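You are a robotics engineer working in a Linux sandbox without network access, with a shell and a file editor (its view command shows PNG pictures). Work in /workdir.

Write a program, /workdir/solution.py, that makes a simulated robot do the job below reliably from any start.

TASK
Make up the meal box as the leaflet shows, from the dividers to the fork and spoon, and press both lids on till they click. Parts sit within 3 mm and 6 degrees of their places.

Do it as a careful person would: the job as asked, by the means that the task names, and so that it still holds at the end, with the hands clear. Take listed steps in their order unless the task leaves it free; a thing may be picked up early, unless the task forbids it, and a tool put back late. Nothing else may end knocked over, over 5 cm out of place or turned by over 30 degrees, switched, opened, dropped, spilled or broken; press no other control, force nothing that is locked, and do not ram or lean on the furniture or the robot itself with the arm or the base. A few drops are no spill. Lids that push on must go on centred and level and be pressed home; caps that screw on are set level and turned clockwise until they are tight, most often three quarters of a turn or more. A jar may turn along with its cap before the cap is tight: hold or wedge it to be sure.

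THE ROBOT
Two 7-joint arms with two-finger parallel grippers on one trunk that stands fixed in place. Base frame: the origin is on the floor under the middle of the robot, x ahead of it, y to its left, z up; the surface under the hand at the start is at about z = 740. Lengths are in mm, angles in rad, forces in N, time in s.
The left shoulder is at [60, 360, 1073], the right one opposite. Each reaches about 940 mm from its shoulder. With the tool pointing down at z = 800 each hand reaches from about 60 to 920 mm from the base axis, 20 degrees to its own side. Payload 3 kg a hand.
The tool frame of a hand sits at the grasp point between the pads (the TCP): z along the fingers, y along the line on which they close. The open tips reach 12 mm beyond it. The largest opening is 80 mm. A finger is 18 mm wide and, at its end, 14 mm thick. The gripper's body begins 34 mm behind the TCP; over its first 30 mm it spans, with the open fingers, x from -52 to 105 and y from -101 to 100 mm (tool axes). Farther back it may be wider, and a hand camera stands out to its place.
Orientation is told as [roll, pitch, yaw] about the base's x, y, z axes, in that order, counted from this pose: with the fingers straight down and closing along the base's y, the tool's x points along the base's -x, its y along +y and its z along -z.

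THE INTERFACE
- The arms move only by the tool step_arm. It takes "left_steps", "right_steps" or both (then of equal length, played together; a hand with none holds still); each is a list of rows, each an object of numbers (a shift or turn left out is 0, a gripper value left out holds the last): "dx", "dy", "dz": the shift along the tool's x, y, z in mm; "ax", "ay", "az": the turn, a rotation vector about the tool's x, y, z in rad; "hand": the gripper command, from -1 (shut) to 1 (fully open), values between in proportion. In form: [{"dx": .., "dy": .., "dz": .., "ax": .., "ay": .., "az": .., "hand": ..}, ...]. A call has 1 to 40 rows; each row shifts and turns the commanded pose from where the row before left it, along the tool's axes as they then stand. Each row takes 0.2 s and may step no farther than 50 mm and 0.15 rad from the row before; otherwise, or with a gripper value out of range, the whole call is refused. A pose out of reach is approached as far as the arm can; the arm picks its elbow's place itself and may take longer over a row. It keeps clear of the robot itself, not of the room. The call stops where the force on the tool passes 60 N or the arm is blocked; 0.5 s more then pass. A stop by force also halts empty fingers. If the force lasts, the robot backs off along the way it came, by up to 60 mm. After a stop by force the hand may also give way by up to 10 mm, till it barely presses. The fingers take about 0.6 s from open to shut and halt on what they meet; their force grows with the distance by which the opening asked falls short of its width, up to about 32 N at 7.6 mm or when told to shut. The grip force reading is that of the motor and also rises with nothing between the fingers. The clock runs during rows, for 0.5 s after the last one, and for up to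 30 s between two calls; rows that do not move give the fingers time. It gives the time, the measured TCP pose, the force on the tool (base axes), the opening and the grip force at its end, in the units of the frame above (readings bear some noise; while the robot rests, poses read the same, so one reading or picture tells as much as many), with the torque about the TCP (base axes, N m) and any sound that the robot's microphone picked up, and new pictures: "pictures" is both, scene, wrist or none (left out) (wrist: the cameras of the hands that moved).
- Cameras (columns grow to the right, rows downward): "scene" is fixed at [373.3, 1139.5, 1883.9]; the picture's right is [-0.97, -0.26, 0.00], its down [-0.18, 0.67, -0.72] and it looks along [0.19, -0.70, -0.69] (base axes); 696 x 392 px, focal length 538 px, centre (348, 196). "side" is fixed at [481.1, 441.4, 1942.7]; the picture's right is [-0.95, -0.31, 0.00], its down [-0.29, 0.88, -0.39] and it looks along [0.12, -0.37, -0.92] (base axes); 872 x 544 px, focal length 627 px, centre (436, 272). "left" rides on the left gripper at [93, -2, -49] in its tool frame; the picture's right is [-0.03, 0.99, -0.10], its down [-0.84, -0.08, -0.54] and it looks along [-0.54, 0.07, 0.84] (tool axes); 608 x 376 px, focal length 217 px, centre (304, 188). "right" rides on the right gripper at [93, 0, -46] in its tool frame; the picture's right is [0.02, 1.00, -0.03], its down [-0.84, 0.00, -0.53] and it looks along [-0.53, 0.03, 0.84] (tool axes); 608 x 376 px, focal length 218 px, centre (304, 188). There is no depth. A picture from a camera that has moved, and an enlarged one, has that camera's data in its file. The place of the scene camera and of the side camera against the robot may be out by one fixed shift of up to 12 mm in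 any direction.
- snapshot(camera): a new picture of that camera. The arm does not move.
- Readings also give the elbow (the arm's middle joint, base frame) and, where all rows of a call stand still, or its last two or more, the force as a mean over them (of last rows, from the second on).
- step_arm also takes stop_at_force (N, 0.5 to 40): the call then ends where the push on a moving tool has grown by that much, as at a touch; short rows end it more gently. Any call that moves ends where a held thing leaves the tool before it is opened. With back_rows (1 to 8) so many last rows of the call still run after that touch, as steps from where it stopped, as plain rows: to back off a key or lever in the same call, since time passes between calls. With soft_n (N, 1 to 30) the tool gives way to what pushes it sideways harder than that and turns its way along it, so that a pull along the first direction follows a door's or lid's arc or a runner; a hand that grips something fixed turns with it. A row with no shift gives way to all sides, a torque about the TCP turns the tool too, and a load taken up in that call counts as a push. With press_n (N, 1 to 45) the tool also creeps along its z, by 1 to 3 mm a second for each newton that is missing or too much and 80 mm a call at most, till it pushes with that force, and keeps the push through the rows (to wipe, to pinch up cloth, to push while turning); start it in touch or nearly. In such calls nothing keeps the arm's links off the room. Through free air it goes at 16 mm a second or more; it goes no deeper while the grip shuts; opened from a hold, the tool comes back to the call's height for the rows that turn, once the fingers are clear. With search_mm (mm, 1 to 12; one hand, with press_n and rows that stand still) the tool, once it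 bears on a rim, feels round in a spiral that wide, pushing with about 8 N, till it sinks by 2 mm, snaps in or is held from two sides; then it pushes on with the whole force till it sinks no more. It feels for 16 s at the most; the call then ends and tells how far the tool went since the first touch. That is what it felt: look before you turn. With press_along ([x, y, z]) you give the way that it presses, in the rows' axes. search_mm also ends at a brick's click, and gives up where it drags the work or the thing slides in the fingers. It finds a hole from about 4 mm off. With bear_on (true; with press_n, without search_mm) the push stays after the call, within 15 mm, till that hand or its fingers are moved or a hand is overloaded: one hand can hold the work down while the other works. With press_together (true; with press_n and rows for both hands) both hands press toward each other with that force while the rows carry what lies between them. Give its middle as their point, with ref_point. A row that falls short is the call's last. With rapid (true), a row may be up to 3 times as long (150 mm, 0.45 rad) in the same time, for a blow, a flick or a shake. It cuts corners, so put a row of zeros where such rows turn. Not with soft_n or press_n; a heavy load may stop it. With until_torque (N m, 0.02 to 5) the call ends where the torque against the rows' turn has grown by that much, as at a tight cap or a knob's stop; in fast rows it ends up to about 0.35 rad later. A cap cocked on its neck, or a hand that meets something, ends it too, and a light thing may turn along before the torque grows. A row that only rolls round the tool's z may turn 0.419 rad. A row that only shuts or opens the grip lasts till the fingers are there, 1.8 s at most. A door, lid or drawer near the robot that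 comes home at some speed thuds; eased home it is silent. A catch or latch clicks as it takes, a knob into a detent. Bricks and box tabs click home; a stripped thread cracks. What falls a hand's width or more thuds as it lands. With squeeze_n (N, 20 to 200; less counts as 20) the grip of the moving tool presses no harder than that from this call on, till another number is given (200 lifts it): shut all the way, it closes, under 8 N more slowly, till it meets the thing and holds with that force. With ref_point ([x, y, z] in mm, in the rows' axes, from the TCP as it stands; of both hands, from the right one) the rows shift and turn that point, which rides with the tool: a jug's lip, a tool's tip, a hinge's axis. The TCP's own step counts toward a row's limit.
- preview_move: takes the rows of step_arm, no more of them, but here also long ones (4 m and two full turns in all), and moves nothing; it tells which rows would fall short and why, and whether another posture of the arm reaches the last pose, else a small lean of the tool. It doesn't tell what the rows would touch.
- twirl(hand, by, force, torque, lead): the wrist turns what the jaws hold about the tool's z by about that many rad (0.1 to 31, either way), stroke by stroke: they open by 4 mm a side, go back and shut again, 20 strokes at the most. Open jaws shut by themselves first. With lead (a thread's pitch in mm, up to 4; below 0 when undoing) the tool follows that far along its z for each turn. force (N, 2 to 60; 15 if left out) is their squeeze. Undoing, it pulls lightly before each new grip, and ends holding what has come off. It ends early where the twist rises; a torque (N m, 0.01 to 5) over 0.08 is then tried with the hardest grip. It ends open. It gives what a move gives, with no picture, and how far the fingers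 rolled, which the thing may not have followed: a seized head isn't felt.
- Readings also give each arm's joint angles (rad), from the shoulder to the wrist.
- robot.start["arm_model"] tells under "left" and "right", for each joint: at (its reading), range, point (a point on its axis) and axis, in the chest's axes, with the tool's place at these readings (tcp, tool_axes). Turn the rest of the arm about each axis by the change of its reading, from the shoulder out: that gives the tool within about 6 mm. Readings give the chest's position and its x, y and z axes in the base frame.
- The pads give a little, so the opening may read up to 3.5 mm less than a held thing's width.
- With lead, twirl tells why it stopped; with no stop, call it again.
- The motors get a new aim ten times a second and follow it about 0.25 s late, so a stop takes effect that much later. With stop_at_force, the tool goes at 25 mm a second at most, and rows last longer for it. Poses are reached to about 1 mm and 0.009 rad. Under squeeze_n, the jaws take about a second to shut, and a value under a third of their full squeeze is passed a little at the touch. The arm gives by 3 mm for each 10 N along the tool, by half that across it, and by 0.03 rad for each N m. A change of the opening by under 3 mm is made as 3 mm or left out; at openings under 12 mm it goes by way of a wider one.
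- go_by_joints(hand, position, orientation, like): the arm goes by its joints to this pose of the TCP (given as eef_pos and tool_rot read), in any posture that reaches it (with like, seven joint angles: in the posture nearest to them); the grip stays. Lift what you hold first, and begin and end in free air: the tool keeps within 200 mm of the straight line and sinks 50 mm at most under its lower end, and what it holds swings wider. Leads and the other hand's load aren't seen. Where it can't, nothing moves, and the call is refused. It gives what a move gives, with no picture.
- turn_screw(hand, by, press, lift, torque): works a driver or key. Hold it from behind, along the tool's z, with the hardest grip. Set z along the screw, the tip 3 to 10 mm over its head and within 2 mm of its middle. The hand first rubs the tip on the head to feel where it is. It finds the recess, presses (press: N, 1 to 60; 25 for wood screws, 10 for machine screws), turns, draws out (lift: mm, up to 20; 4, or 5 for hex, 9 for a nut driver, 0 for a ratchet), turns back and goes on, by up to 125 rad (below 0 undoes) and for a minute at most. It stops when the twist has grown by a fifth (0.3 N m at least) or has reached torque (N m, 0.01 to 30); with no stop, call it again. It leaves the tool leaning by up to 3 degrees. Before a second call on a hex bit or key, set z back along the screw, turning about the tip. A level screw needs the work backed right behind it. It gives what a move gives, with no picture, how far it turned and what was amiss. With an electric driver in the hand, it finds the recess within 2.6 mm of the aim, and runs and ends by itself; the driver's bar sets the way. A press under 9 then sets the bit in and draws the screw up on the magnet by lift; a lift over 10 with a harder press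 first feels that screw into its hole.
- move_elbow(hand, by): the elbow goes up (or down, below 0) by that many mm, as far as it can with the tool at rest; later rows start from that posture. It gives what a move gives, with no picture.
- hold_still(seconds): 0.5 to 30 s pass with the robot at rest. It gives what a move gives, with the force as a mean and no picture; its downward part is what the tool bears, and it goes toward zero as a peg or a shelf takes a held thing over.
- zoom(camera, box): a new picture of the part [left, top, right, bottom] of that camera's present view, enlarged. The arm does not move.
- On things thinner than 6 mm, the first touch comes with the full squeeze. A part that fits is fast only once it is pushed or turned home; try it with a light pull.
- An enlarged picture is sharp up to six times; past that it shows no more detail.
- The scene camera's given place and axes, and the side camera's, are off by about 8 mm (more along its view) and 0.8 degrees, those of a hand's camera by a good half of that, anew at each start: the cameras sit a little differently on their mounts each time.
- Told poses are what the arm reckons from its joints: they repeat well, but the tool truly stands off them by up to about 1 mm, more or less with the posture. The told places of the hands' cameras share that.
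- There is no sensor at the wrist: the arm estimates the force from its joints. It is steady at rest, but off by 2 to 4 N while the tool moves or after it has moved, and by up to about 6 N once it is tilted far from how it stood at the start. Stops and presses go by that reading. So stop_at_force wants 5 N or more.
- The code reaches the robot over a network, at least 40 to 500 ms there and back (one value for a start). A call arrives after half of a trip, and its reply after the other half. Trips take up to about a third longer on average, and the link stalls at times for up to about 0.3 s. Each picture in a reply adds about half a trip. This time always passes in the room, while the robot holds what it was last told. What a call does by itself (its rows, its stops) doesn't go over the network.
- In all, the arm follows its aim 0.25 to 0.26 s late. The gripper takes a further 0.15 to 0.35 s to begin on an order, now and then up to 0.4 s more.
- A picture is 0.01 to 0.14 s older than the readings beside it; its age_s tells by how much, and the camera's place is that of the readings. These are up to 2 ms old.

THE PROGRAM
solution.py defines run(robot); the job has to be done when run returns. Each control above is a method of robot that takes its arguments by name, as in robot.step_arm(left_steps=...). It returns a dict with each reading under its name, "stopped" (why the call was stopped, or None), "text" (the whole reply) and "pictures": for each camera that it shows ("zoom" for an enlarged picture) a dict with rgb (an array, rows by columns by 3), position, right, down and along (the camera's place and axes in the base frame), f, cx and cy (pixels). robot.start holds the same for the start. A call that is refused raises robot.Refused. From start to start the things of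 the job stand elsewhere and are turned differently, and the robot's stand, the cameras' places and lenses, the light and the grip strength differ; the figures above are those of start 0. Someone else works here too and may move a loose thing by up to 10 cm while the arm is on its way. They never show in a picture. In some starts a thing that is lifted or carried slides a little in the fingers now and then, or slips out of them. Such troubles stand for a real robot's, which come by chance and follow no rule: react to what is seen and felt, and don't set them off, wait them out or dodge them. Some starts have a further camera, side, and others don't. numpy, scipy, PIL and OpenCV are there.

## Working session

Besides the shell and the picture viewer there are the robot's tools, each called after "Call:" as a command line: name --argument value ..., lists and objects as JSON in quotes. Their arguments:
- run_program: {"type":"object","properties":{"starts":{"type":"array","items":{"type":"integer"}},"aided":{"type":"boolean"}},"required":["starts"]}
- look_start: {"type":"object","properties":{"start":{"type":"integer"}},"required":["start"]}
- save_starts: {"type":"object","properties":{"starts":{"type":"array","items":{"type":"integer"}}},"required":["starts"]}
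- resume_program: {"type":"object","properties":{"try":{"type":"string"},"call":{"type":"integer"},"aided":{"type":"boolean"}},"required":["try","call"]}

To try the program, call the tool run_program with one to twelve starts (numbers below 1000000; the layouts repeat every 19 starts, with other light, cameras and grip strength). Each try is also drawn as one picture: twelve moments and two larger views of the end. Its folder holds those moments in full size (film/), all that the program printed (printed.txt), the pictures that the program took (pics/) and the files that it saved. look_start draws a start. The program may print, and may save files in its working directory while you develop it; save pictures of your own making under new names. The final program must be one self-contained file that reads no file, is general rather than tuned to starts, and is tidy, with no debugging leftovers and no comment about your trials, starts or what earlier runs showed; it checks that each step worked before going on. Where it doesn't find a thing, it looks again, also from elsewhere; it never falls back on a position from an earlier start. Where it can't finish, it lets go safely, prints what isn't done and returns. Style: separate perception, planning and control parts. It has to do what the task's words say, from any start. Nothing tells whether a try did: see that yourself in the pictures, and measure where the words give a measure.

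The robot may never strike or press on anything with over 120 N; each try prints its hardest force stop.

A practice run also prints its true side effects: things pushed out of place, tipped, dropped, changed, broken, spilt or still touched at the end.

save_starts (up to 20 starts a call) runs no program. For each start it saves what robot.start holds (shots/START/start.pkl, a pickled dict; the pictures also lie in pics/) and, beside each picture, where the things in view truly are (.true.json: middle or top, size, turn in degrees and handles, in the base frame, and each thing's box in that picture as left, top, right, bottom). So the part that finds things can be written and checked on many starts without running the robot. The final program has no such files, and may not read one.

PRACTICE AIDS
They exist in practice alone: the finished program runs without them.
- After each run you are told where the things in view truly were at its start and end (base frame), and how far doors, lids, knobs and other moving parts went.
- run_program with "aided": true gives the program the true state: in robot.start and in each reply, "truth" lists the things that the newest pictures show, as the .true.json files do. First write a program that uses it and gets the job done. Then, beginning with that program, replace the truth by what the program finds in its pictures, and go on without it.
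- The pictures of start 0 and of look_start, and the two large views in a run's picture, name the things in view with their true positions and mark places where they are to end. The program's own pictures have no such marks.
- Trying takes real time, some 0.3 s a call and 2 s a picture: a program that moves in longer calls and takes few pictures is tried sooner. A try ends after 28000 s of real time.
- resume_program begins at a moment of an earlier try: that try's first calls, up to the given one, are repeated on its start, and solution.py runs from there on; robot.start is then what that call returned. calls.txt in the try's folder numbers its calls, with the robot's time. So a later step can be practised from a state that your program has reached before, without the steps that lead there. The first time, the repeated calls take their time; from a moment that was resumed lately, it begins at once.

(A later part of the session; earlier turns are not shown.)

```bash
cd /workdir && wc -l src/* dev/trace.py && cat dev/trace.py && cat src/40_control.py
```

```text
   98 src/00_geometry.py
  241 src/10_shapes.py
  552 src/20_perception.py
  422 src/30_planning.py
  180 src/40_control.py
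  396 src/50_job.py
   85 dev/trace.py
 1974 total
# ---- dev only ----
import re, pickle, sys, time, traceback
np.set_printoptions(precision=1, suppress=True, linewidth=200)
EV = []; VIEWS = []; JOB = []
class Spy:
    def __init__(s, r): s._r = r; s.n = 0; s.start = r.start; s.Refused = r.Refused; s.last = r.start; s.truth = None
    def __getattr__(s, name):
        def call(**k):
            s.n += 1
            r = getattr(s._r, name)(**k)
            if 'truth' in r and r['truth']: s.truth = r['truth']
            if 't' in r and 'left_eef_pos' in r: s.last = r
            if name == 'step_arm':
                h = 'left' if 'left_steps' in k else 'right'
                opt = {a: b for a, b in k.items() if not a.endswith('_steps') and a != 'press_along'}
                extra = {a: b for a, b in r.items() if a not in s.start and a != 'truth' and 'mean' not in a and 'joints allow' not in a and 'as much as was asked' not in str(b)}
                if opt or r['stopped'] or extra:
                    print(f"   #{s.n} {h[0]}", *[f"{a[:5]}{b:.0f}" for a, b in opt.items()], f"z{r[h+'_eef_pos'][2]} F{np.array(r[h+'_wrist_force']).round().astype(int)} g{r[h+'_finger_gap']}", 'touch' if 'as much as was asked' in str(r['stopped']) else (r['stopped'] or ''), extra or '')
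            return r
        return call
def state(w): return [(t.kind.name, t.pose.copy(), t.scale, t.holder) for t in w.things]
def short(a):
    if isinstance(a, Thing): return f"{a.kind.name}{a.middle if not a.holder else '(held)'}"
    if isinstance(a, Arm): return a.name
    if isinstance(a, Pick): return f"pick {a.hand} {a.grip.tool[:3,3]} z{a.grip.tool[:3,2].round(2).tolist()} open {a.opening} cost {a.cost:.1f}"
    if isinstance(a, (bool, np.bool_, str)): return str(a)
    if isinstance(a, float): return f"{a:.2f}"
    if isinstance(a, list) and a and isinstance(a[0], Thing): return str([short(t) for t in a])
    return ''
QS = []
_fit = fit
def fit(leeways, views, *a, **k):
    r = _fit(leeways, views, *a, **k)
    QS.append(' '.join(t.kind.name[:5] + ':' + ','.join(f"{100*h/max(n,1):.0f}/{n:.0f}" for h, n in v) for t, v in r.items()))
    return r
_view = Driver.view
def view(self, arm, pic):
    v = _view(self, arm, pic); v.n = self.robot.n; v.truth = self.robot.truth; VIEWS.append(v); return v
Driver.view = view
def spy_world(name):
    f = getattr(World, name)
    def g(w, *a, **k):
        before = state(w); QS.clear(); t0 = time.process_time()
        enc = [('thing', w.things.index(x)) if isinstance(x, Thing) else ('view', x.n) if isinstance(x, View) else ('views', [v.n for v in x]) if isinstance(x, list) and x and isinstance(x[0], View) else ('kind', x.name) if isinstance(x, Kind) else ('raw', x if isinstance(x, (tuple, np.ndarray, float, int)) else None) for x in a]
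        r = f(w, *a, **k)
        EV.append(dict(name=name, args=enc, before=before, after=state(w), mounts={h: m.mount.error.copy() for h, m in JOB[0].arms.items()}))
        ch = ' '.join(f"d{difference(before[i][1], w.things[i].pose) * [1,1,1,57,57,57]}" for kk, i in enc if kk == 'thing')
        print(f"  E{len(EV)-1} {name}", *filter(None, map(short, a)), '->', short(r), ch, '|', ' '.join(QS) if name == 'missing' else (QS[-1] if QS and name.startswith(('measure', 'match')) else ''))
        return r
    setattr(World, name, g)
for _n in [n for n in vars(World) if n.startswith(('find', 'measure', 'calib', 'refind', 'missing', 'identify', 'match_up'))]: spy_world(_n)
def spy_job(name):
    f = getattr(Job, name)
    def g(j, *a, **k):
        if name not in ('misfit', 'lower'): print(f"#{j.driver.robot.n} {name}", *filter(None, map(short, a)))
        r = f(j, *a, **k)
        if name == 'lower': print('   lowered to', round(r, 1), difference(a[1], a[0].tool @ a[0].load.pose) * [1,1,1,57,57,57])
        if name == 'misfit' and norm(r[0]) < 30: print('MISFIT', a[0].kind.name, r[0], r[1] * 57.3)
        return r
    setattr(Job, name, g)
_pt = plan_transfer
def plan_transfer(*a):
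    r = _pt(*a); print('  ', short(r)); return r
for _n in ('search', 'misfit', 'take', 'put', 'lower', 'press_on', 'push', 'hand_over', 'set_down'):
    if hasattr(Job, _n): spy_job(_n)
_ut = Driver.untwist
def ut(d, arm):
    j = arm.joints; _ut(d, arm); print('   JOINTS', arm.name, np.array(j), np.array(arm.joints) if arm.joints is not j else '')
Driver.untwist = ut
_init = Job.__init__
def init(j, robot): _init(j, robot); JOB.append(j)
Job.__init__ = init
_run = run
def run(robot):
    spy = Spy(robot)
    try: _run(spy)
    except Exception: print(traceback.format_exc()[-1500:])
    j = JOB[0]
    print('END t', spy.last['t'], 'calls', spy.n, 'views', len(VIEWS), 'cpu', round(time.process_time()))
    pickle.dump(dict(ev=EV, views={v.n: (v.focal, v.centre, v.hand, v.tools, v.gaps, v.truth) for v in VIEWS}, told={h: a.mount.told for h, a in j.arms.items()}, top=j.world.top, boards=j.world.boards, final=state(j.world)), open('trace.pkl', 'wb'))
    LOGF.close(); _print('\n'.join(KEY))
_print = print; LOGF = open('trace.txt', 'w'); KEY = []
def print(*a):
    s = ' '.join(map(str, a)); s = s[:4] + re.sub(r'(?<=[ \[]) +', '', s[4:]); _print(s, file=LOGF, flush=True)
    if s.startswith(('Trying', 'Not done', 'END', 'Traceback')): KEY.append(s[-200:])


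# ======================================================================================
# Control: moving the arms, gripping, feeling and taking pictures
# ======================================================================================

class Mishap(Exception):
    """A step went wrong in a way that another attempt may mend."""


class Arm:
    def __init__(self, name, start):
        self.name = name
        chest = np.array(start["chest position"]) + start["arm_model"][name]["point"][0] @ np.array(start["chest axes"])
        self.reach = Reach(chest, 1 if name == "left" else -1)
        self.read(start)
        self.aim, self.easy_joints = self.tool, self.joints
        self.mount = Mount(inv(self.tool) @ camera_pose(start["pictures"][name]))
        self.load = self.held_gap = None

    def read(self, reply):
        turned = turn(Rotation.from_euler("xyz", reply[f"{self.name}_tool_rot"]).as_rotvec())
        self.tool = shift(*reply[f"{self.name}_eef_pos"]) @ turned @ TOOL_DOWN
        self.gap = reply[f"{self.name}_finger_gap"]
        self.joints = list(reply[f"{self.name}_joint angles"])
        self.force = np.array(reply[f"{self.name}_wrist_force"])

    def unload(self):
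        """Notes that the load is no longer held, and returns it."""
        thing, self.load = self.load, None
        thing.pose, thing.holder = self.tool @ thing.pose, None
        return thing

    @property
    def lag(self):
        """How far the tool is from its aim; a turn counts by what it does 100 mm out."""
        error = difference(self.aim, self.tool)
        return max(norm(error[:3]), 100 * norm(error[3:]))

    @property
    def rest(self):
        return tool_pose(*(self.reach.shoulder + (400, 90 * self.reach.side, -90)))


def camera_pose(picture):
    axes = np.stack([picture["right"], picture["down"], picture["along"]], axis=1)
    return shift(*picture["position"]) @ turn(Rotation.from_matrix(axes).as_rotvec())


class Driver:
    """Turns tool poses into calls of the robot and keeps track of both arms."""
    ROWS = 40
    GIVE = 0.3          # mm for each newton along the tool

    def __init__(self, robot):
        self.robot = robot
        self.arms = {name: Arm(name, robot.start) for name in ("left", "right")}
        self.clicks = 0

    def call(self, name, **arguments):
        """Calls one of the robot's controls and listens for a lid's click."""
        try:
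            reply = getattr(self.robot, name)(**arguments)
        except self.robot.Refused as refusal:
            for arm in self.arms.values():
                arm.aim = arm.tool
            raise Mishap(f"the robot refused a call ({refusal})") from refusal
        self.clicks += any(word in str(reply.get("heard")) for word in ("snap", "click"))
        return reply

    def other(self, arm):
        return next(other for other in self.arms.values() if other is not arm)

    def play(self, paths, gap=None, still=0, **options):
        """Moves each arm through its poses, together. Returns why the robot stopped early, or None."""
        count = max(map(len, paths.values())) + still
        grip = {} if gap is None else {"hand": float(np.clip(gap / 40 - 1, -1, 1))}
        rows = {}
        for arm, path in paths.items():
            poses = [arm.aim] + list(path)
            poses += poses[-1:] * (count - len(path))
            rows[f"{arm.name}_steps"] = [dict(zip(("dx", "dy", "dz", "ax", "ay", "az"), difference(a, b).tolist()), **grip)
                                         for a, b in zip(poses, poses[1:])]
            arm.aim = poses[-1]
        for first in range(0, count, self.ROWS):
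            reply = self.call("step_arm", **{key: value[first:first + self.ROWS] for key, value in rows.items()}, **options)
            if reply["stopped"]:
                break
        for arm in self.arms.values():
            arm.read(reply)
            if arm in paths and reply["stopped"]:
                arm.aim = arm.tool
        for arm in self.arms.values():
            self.check_load(arm)
        return reply["stopped"]

    def move(self, routes, stride=45.0, gap=None, still=0):
        """Moves arms through free air along their routes."""
        paths = {}
        for arm, route in routes.items():
            stops = [arm.aim] + list(route)
            paths[arm] = [pose for a, b in zip(stops, stops[1:]) if not np.allclose(a, b)
                          for pose in arm.reach.line(a, b, stride)] or route
        stopped = self.play(paths, gap, still)
        if not stopped and any(arm.lag > 5 for arm in routes):
            stopped = self.play({arm: [] for arm in routes}, still=3)
        short = [arm for arm in routes if stopped or arm.lag > 5]
        for arm in short:
            arm.aim = arm.tool
        if short:
            raise Mishap(f"the {short[0].name} arm did not get through ({stopped or 'it fell short'})")

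    def untwist(self, arm):
        """Takes an arm at its rest back to an easy posture, if its upper arm has wound round."""
        if abs(arm.joints[2]) > 1.0 and not arm.load:
            arm.read(self.call("go_by_joints", hand=arm.name, position=arm.rest[:3, 3].tolist(), orientation=[0, 0, 0],
                               like=arm.easy_joints))
            arm.aim = arm.rest
            if arm.lag > 2:
                arm.aim = arm.tool

    def settle(self, arm, pose, stride=15.0):
        """Goes straight to a pose and, once at rest, takes out any error that remains."""
        self.move({arm: [pose]}, stride, still=3)
        if arm.lag > 1.1:
            self.play({arm: [pose @ nudge(0.7 * difference(arm.tool, pose))]}, still=2)
            arm.aim = pose

    def feel(self, arm, pose, stride=2.5, force=8.0):
        """Creeps from where the tool truly is to a pose unless it meets something; returns how much of the way is left."""
        start, change = arm.aim, difference(arm.tool, pose)
        way, origin = (pose - arm.tool)[:3, 3], arm.tool[:3, 3]
        count = int(np.ceil(max(norm(way) / stride, norm(change[3:]) / 0.05, 1)))
        path = [start @ nudge(change * (k + 1) / count) for k in range(count)]
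        stopped = self.play({arm: path}, still=1, stop_at_force=force)
        share = (arm.tool[:3, 3] - origin) @ way / max(way @ way, 1e-6)
        if stopped:
            arm.aim = start @ nudge(change * np.clip(share, 0, 1))
        return norm(way) * (1 - share)

    def press(self, arm, force, seconds=2.0):
        """Bears straight down with this force and lifts off."""
        start = arm.aim
        self.play({arm: []}, still=int(seconds * 5), press_n=force, press_along=(-start[2, :3]).tolist())
        arm.aim = at_height(start, arm.tool[2, 3] - self.GIVE * max(arm.force[2], 0))
        self.play({arm: arm.reach.line(arm.aim, raised(start, 15), 10)}, still=3)
        arm.aim = arm.tool

    def set_gap(self, arm, gap, force=200):
        """Opens the fingers to a gap, or with gap 0 shuts them with at most this force."""
        self.play({arm: []}, gap, still=4, squeeze_n=force)

    def check_load(self, arm):
        if arm.load and arm.gap < arm.held_gap - min(4.0, 0.6 * arm.held_gap):
            thing = arm.unload()
            thing.lost = True
            raise Mishap(f"the {thing.kind.name} slipped out of the fingers")

    def view(self, arm, picture):
        tools = {name: other.tool for name, other in self.arms.items()}
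        return View(picture["rgb"], picture["f"], np.array([picture["cx"], picture["cy"]]) - 0.5, arm.name, arm.mount,
                    {**tools, arm.name: camera_pose(picture) @ inv(arm.mount.told)},
                    {name: other.gap for name, other in self.arms.items()})

    def look(self, arm, points=None, margin=15.0):
        """A picture from the arm's camera: all of it, or enlarged to these points and a margin round them."""
        whole = self.robot.start["pictures"][arm.name]
        size = np.array(whole["rgb"].shape[1::-1])
        local = np.zeros((0, 3)) if points is None else apply(inv(arm.tool @ arm.mount.pose), points)
        local = local[local[:, 2] > 10]
        if len(local):
            pixels = (whole["cx"], whole["cy"]) + whole["f"] * local[:, :2] / local[:, 2:]
            spare = whole["f"] * margin / local[:, 2:]
            low, high = np.clip((pixels - spare).min(0), 0, size), np.clip((pixels + spare).max(0), 0, size)
            half = size / 2 * max(((high - low) / size).max(), 1 / 6)
            if half[0] < 0.45 * size[0]:
                middle = np.clip((low + high) / 2, half, size - half)
                box = np.clip(np.r_[middle - half, middle + half], 0, np.tile(size, 2)).tolist()
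                return self.view(arm, self.call("zoom", camera=arm.name, box=box)["pictures"]["zoom"])
        return self.view(arm, self.call("snapshot", camera=arm.name)["pictures"][arm.name])
```

```bash
cd /workdir && cat src/50_job.py
```

```text
# ======================================================================================
# The job
# ======================================================================================

@dataclass(frozen=True)
class Step:
    """A step of the leaflet: a part and its seat in the box (nominal size; the ring is on the side of +y)."""
    kind: Kind
    place: tuple
    yaw: float = 0.0
    entry: float = 28.0         # how far above its seat the part may first touch anything
    squeeze: float = 200.0
    catch: float = 0.0          # how far above its seat a lid stands before it clicks


STEPS = (Step(LONG, (0, -17, FLOOR)),
         Step(SHORT, (-29.5, 35.75, FLOOR), np.pi / 2),
         Step(SHORT, (29.5, 35.75, FLOOR), np.pi / 2),
         Step(RICE, (-63, 36, FLOOR), squeeze=20),
         Step(STEW, (63, 36, FLOOR), squeeze=20),
         Step(POT, (0, RING_Y, FLOOR), entry=8, squeeze=20),
         Step(CAP, (0, RING_Y, 32.4), entry=8, squeeze=20, catch=1.2),
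         Step(FORK, (0, -35, FLOOR), entry=22),
         Step(SPOON, (0, -68, FLOOR)),
         Step(LID, (0, 0, 23.3), entry=9, catch=1.7))

# Where the left hand looks the table over from (x, y, height over the table, yaw, pitch); the right mirrors it.
OUTLOOKS = ((570, 520, 290, -0.35, 0.25), (590, 170, 290, 0.0, 0.25), (760, 190, 290, 0.0, -0.2),
            (770, 450, 280, -1.2, 0.0), (790, 380, 280, -2.7, 0.0))
ROUGH_TABLE_Z = 740.0
ROUNDS = 16
LIFT = SAG + 12
# Where, round its measured seat, a part is tried after it has failed to go in.
RETRY_OFFSETS = ((0, 0), (0, 0), (1.3, 0), (-1.3, 0), (0, 1.3), (0, -1.3), (1.5, 1.5), (-1.5, -1.5), (1.5, -1.5), (-1.5, 1.5))


class Unfinished(Exception):
    """The job cannot go on."""


class Job:
    def __init__(self, robot):
        self.driver = Driver(robot)
        self.arms = self.driver.arms
        self.reaches = {name: arm.reach for name, arm in self.arms.items()}
        self.world = World()
        self.steps = {}
        self.done = []
        self.pressed = set()
        self.misses = self.mishaps = 0
        self.working = self.arms["left"]

    # ---- Getting about -----------------------------------------------------------------

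    def travel(self, arm, goal, gap=None, still=0):
        route = plan_route(self.world, arm.reach, arm.aim, goal, max(arm.gap, gap or 0), arm.load)
        self.driver.move({arm: route}, 25 if arm.load else 45, gap, still)

    def rest(self, arm):
        if not np.allclose(arm.aim, arm.rest):
            self.travel(arm, arm.rest)
            self.driver.untwist(arm)

    def turn_of(self, hand):
        """The arm that is to work next, with the other one out of its way."""
        self.working = self.arms[hand]
        self.rest(self.driver.other(self.working))
        return self.working

    def free_arm_for(self, thing):
        """Gives the turn to the empty hand that is best placed for a thing."""
        def distance(arm):
            return norm(arm.reach.shoulder - thing.middle) - 120 * (arm is self.working and self.world.in_box(thing))

        return self.turn_of(min((arm for arm in self.arms.values() if not arm.load), key=distance).name)

    def best_arm(self, plan, purpose):
        """Gives the turn to the arm for which plan finds the cheapest pose; returns both."""
        plans = {arm: plan(arm) for arm in self.arms.values()}
        arm = min(plans, key=lambda arm: plans[arm][0] - (arm is self.working))
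        if plans[arm][1] is None:
            raise Mishap(f"there is no way to {purpose}")
        return self.turn_of(arm.name), plans[arm][1]

    # ---- Looking -----------------------------------------------------------------------

    def look_out(self, outlook, offset=(0, 0, 0)):
        x, y, height, yaw, pitch = outlook
        poses = {arm: shift(*offset) @ tool_pose(x, 30 + y * arm.reach.side, ROUGH_TABLE_Z + height, yaw * arm.reach.side,
                                                 pitch=pitch) for arm in self.arms.values() if not arm.load}
        self.driver.move({arm: [at_height(arm.aim, pose[2, 3]), pose] for arm, pose in poses.items()}, gap=80, still=2)
        return [self.driver.look(arm) for arm in poses]

    def look_round(self, offset=(0, 0, 0)):
        return [view for outlook in OUTLOOKS for view in self.look_out(outlook, offset)]

    def look_at_fingers(self):
        views = []
        for gap in (80, 20):
            self.driver.play({arm: [] for arm in self.arms.values()}, gap, still=6)
            pads = grid([0], (-gap / 2, gap / 2), [3])
            views += [self.driver.look(arm, apply(arm.tool, pads), 20) for arm in self.arms.values()]
        return views

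    def look_closely(self, thing):
        arm = self.free_arm_for(thing)
        poses = plan_viewpoints(self.world, arm.reach, arm.mount, thing, arm.reach.split(arm.aim)[3] + self.mishaps % 3 * 0.6)
        views = []
        for pose in sorted(poses, key=lambda pose: norm(difference(arm.aim, pose)[:3])):
            self.travel(arm, pose, gap=80, still=2)
            views.append(self.driver.look(arm, (self.world.box if self.world.in_box(thing) else thing).skin))
        return views

    def survey(self):
        """Calibrates the cameras and finds the box, the parts and the lie of the table."""
        world, mounts = self.world, [arm.mount for arm in self.arms.values()]
        views = self.look_out(OUTLOOKS[0])
        close_views = self.look_at_fingers()
        fit({}, close_views, [], (8, 8, 5, 5, 3, 2, 1), mounts)
        views += [view for outlook in OUTLOOKS[1:] for view in self.look_out(outlook)]
        feet = (ROUGH_TABLE_Z - 20, ROUGH_TABLE_Z + 20)
        if not world.find_box(views, feet):
            views += self.look_round((-40, 0, 40))
            if not world.find_box(views, feet):
                raise Unfinished("the box is nowhere to be seen")
        world.calibrate(views + close_views, mounts)
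        world.find_leaflet(views)
        world.map_ground(views)
        for hand in self.arms:
            arm = self.turn_of(hand)
            for pose in plan_calibration(world, arm.reach, arm.mount):
                self.travel(arm, pose, still=2)
                close_views.append(self.driver.look(arm, world.box.skin))
        world.calibrate(views + close_views, mounts)
        for step in STEPS:
            thing = world.identify(step.kind, views)
            if not thing:
                views = self.look_round((-40, 0, -30))
                thing = world.identify(step.kind, views)
            if not thing:
                raise Unfinished(f"the {step.kind.name} is nowhere to be seen")
            world.things.append(thing)
            self.steps[thing] = step
        world.map_ground(views)

    def search(self, thing):
        """Finds a thing that is not where it was: first near that place, then all over the table."""
        world, (x, y, _) = self.world, thing.middle
        arm = self.free_arm_for(thing)
        views = []
        for pose in plan_overlook(world, arm.reach, arm.mount, thing.middle):
            self.travel(arm, pose, gap=80, still=2)
            views.append(self.driver.look(arm))
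        found = world.refind(thing, views, ((x - 180, x + 180), (y - 180, y + 180)))
        if not found:
            self.rest(arm)
            found = world.refind(thing, self.look_round(), world.WINDOW)
        thing.lost = False
        if not found:
            raise Mishap(f"the {thing.kind.name} is nowhere to be seen")

    def measure(self, thing):
        """Takes a thing's exact pose from close by."""
        views = self.look_closely(thing)
        for subject in [self.world.box] * bool(self.world.in_box(thing)) + [thing]:
            if not self.world.measure(subject, views):
                subject.lost = True
                raise Mishap(f"the {subject.kind.name} is not where it was")

    def check_unmoved(self, arm, target):
        """Makes sure that the target and the things round it lie where they were seen."""
        moved = self.world.missing(self.driver.look(arm), target)
        for thing in moved:
            thing.lost = True
        if moved:
            raise Mishap(f"the {moved[0].kind.name} is not where it was")

    def sight_load(self, arm, base):
        """Measures how the load lies in the fingers and where its base stands, with the idle hand's help."""
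        world, thing, watcher = self.world, arm.load, self.driver.other(arm)
        skin = apply(arm.tool, thing.skin)
        if np.allclose(watcher.aim, watcher.rest):
            pose = plan_watch(world, watcher.reach, watcher.mount, arm.reach, arm.tool, skin.mean(0))
            if pose is not None:
                self.travel(watcher, pose, gap=80, still=2)
        views = [self.driver.look(watcher, np.vstack([skin, world.box.skin])), self.driver.look(watcher, skin),
                 self.driver.look(arm), self.driver.look(arm, skin[norm(thing.skin, axis=1) < 70])]
        if not world.track_box(views):
            world.box.lost = True
            raise Mishap("the box is not where it was")
        if not world.measure_load(thing, views):
            raise Mishap(f"the {thing.kind.name} cannot be made out in the fingers")
        world.match_up(thing, base, views)

    # ---- Taking and putting ------------------------------------------------------------

    def seat(self, thing):
        """A part's pose in the box once it is in its place."""
        step = self.steps[thing]
        return shift(*np.multiply(step.place, self.world.scale)) @ turn(Z * step.yaw)

    def take(self, thing, goal, squeeze=200.0):
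        """Grips a thing so that it can be set down at goal, and lifts it; returns the arm that holds it."""
        pick = plan_transfer(self.world, self.reaches, thing, goal)
        if not pick:
            raise Mishap(f"there is no way to take the {thing.kind.name}")
        arm = self.turn_of(pick.hand)
        self.travel(arm, backed_off(pick.pose, 45), pick.opening)
        self.driver.settle(arm, backed_off(pick.pose, 30))
        self.check_unmoved(arm, thing)
        if self.driver.feel(arm, pick.pose) > 3:
            self.world.snags += list(fingertips(arm.tool, arm.gap))
            raise Mishap(f"the fingers met something on the way to the {thing.kind.name}")
        self.driver.set_gap(arm, 0, squeeze)
        if not max(1.0, pick.grip.width - 6) < arm.gap < pick.grip.width + 3 + 30 * pick.grip.roll:
            self.driver.set_gap(arm, pick.opening)
            raise Mishap(f"the fingers did not close on the {thing.kind.name}")
        thing.holder = arm.name
        thing.pose = shift(*difference(arm.tool, pick.pose)[:3] * (1, 0, 1)) @ inv(pick.grip.settled)
        arm.load, arm.held_gap = thing, min(arm.gap, pick.grip.width)
        self.driver.move({arm: [raised(arm.aim, LIFT)]}, 7)
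        return arm

    def let_go(self, arm):
        arm.unload()
        self.driver.set_gap(arm, release_gap(arm.gap))
        self.driver.move({arm: [backed_off(arm.aim, 35)]}, 12)

    def put(self, arm):
        """Sets the load down in its seat."""
        world, thing = self.world, arm.load
        step = self.steps[thing]
        base = next(t for t in self.steps if t.kind is POT) if thing.kind is CAP else world.box
        goal = world.box.pose @ self.seat(thing)
        if base is not world.box:
            goal = shift(*(apply(base.frame(), Z * POT_Z) - goal[:3, 3]) * (1, 1, 0)) @ goal
        _, goal = placing(world, arm.reach, thing, inv(thing.pose), arm.held_gap, goal)
        on_base = inv(base.pose) @ goal
        highest = max(t.skin[:, 2].max() for t in world.things if t is world.box or world.in_box(t))
        hover, entry = highest + LIFT - 3 - goal[2, 3], step.entry * world.scale + 2
        self.travel(arm, raised(goal, hover) @ inv(thing.pose), still=2)
        for _ in range(4):
            held = thing.pose
            self.sight_load(arm, base)
            goal = base.pose @ on_base @ shift(*RETRY_OFFSETS[self.misses % len(RETRY_OFFSETS)])
            if thing.kind in (FORK, SPOON):
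                goal = with_finger_room(world, thing, arm.gap, goal)
            seated = goal @ inv(thing.pose)
            self.driver.move({arm: [raised(seated, hover)]}, 15, still=2)
            if norm(difference(held, thing.pose) * (1, 1, 1, 50, 50, 50)) > 8:
                continue
            if self.lower(arm, seated, (entry + 6, entry, 3, -1) if entry > 15 else (entry + 6, entry, -1)) < step.catch + 2.8 or self.clicked(thing):
                self.let_go(arm)
                self.misses = 0
                return
            self.misses += 1
            self.driver.move({arm: [at_height(arm.aim, seated[2, 3] + hover)]}, 8, still=2)
        raise Mishap(f"the {thing.kind.name} does not go into its seat")

    def clicked(self, thing):
        return bool(self.steps[thing].catch and self.driver.clicks)

    def lower(self, arm, pose, heights):
        """Lowers the tool to a pose by way of these heights over it, till it bears; returns the height reached."""
        for height in heights:
            if self.driver.feel(arm, raised(pose, height), 5 if height == heights[0] else 1.8) > 1.5:
                break
        return arm.tool[2, 3] - pose[2, 3]

    def press_on(self, thing, forces):
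        """Presses a part down in its middle with the shut fingers, harder each time, till it clicks."""
        top = apply(thing.frame(), Z * thing.kind.body.high[2])
        arm, pose = self.best_arm(lambda arm: plan_poke(self.world, arm.reach, thing, top, arm.aim),
                                  f"press the {thing.kind.name}")
        self.travel(arm, raised(pose, 25), gap=0)
        for force in forces:
            self.driver.settle(arm, raised(pose, 10))
            self.driver.feel(arm, raised(pose, -6), 1.5)
            self.driver.press(arm, force)
            if self.driver.clicks:
                break

    def push(self, thing, way):
        """Pushes a fork or spoon sideways with the shut fingers."""
        arm, (pose, gap) = self.best_arm(lambda arm: plan_push(self.world, arm.reach, thing, way),
                                         f"push the {thing.kind.name}")
        start = shift(*(-RUN_UP * way / norm(way))) @ pose
        self.travel(arm, raised(start, 50), gap)
        self.driver.settle(arm, raised(start, 40))
        if self.lower(arm, start, (27, 0)) > 3:
            raise Mishap(f"the fingers met something beside the {thing.kind.name}")
        self.driver.settle(arm, at_height(shift(*way) @ pose, arm.aim[2, 3]), 1.5)
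        self.driver.move({arm: [shift(*(-1.5 * way / norm(way))) @ arm.aim, raised(start, 35)]}, 10)

    # ---- The steps ---------------------------------------------------------------------

    def misfit(self, thing):
        """How far a part is off its seat: shift and turn in the seat's axes."""
        pose = inv(self.world.box.pose @ self.seat(thing)) @ thing.pose
        turns = [rotvec(pose @ like) for like in likenesses(thing.kind)] if thing.kind.folds else [swing(Z, pose[:3, 2])]
        middle = apply(inv(thing.pose), thing.middle)
        return apply(pose, middle) - middle, min(turns, key=norm)

    def station_box(self):
        """Brings the empty box to where the arms can fill it, unless it stands there; returns True once it does."""
        world, box = self.world, self.world.box
        if box.holder:
            self.set_down(self.arms[box.holder])
        self.measure(box)
        goal = plan_station(world, self.reaches, {thing: self.seat(thing) for thing in self.steps})
        if not np.allclose(goal, box.pose):
            arm = self.take(box, goal)
            self.travel(arm, raised(goal, LIFT) @ inv(box.pose), still=3)
            self.set_down(arm)
            self.measure(box)
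        return True

    def set_down(self, arm):
        """Lowers the load onto whatever is under it, and lets go."""
        thing = arm.load
        self.driver.feel(arm, raised(arm.tool, self.world.table - 0.5 - apply(arm.tool, thing.skin)[:, 2].min()))
        self.let_go(arm)
        if thing is self.world.box:
            thing.pose = at_height(levelled(thing.pose), self.world.table)

    def work_on(self, thing):
        """Looks how a part lies and does the next thing that is due; returns True once it sits as it should."""
        if thing.holder:
            self.put(self.turn_of(thing.holder))
        self.measure(thing)
        step, goal = self.steps[thing], self.world.box.pose @ self.seat(thing)
        (x, y, z), turned = self.misfit(thing)
        aside = np.hypot(x / 2 if thing.kind in (LONG, SHORT) else x, y)
        if step.catch and aside < 4 and z < step.catch + 3:
            if self.driver.clicks and thing in self.pressed:
                return True
            self.press_on(thing, (25, 45, 45))
            self.pressed.add(thing)
        elif thing.kind in (FORK, SPOON) and abs(x) < 2.4 and 1.3 < abs(y) < 14 and z < 3 and norm(turned) < 0.15 and self.can_push(thing, -y * goal[:3, 1]):
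            self.push(thing, -y * goal[:3, 1])
        elif aside < 2.5 and z < 2.2 and norm(turned) < 0.085:
            return True
        elif thing.kind in (LONG, SHORT, POT) and aside < 2 and z < 5 and thing not in self.pressed:
            self.pressed.add(thing)
            self.press_on(thing, [15])
        else:
            self.pressed.discard(thing)
            self.put(self.take(thing, goal, step.squeeze))
        return False

    def can_push(self, thing, way):
        return any(plan_push(self.world, reach, thing, way)[1] is not None for reach in self.reaches.values())

    def get_clear(self):
        """Brings both hands into free air; what has slipped out of them is taken to have fallen straight down."""
        for thing in self.world.things:
            if thing.lost:
                thing.pose = at_height(thing.pose, min(thing.pose[2, 3], self.world.table + 35))
        for arm in self.arms.values():
            lowest = apply(arm.tool, arm.load.skin if arm.load else hand_skin(0))[:, 2].min()
            if lowest < self.world.table + 60:
                self.driver.move({arm: [raised(arm.aim, self.world.table + 65 - lowest)]}, 10)

    def persist(self, action, *args):
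        """Repeats an action till it reports success, mending mishaps in between."""
        shaken = False
        for _ in range(ROUNDS):
            try:
                if shaken:
                    self.get_clear()
                for thing in self.world.things:
                    if thing.lost:
                        self.search(thing)
                shaken = False
                if action(*args):
                    return
            except Mishap as mishap:
                print(f"Trying again: {mishap}.")
                self.mishaps += 1
                shaken = True
        raise Unfinished("repeated attempts did not succeed")

    def run(self):
        self.survey()
        self.persist(self.station_box)
        for thing in self.steps:
            self.driver.clicks = 0
            self.persist(self.work_on, thing)
            self.done.append(thing)
        self.rest(self.turn_of(self.working.name))


def run(robot):
    Job(robot).run()
```

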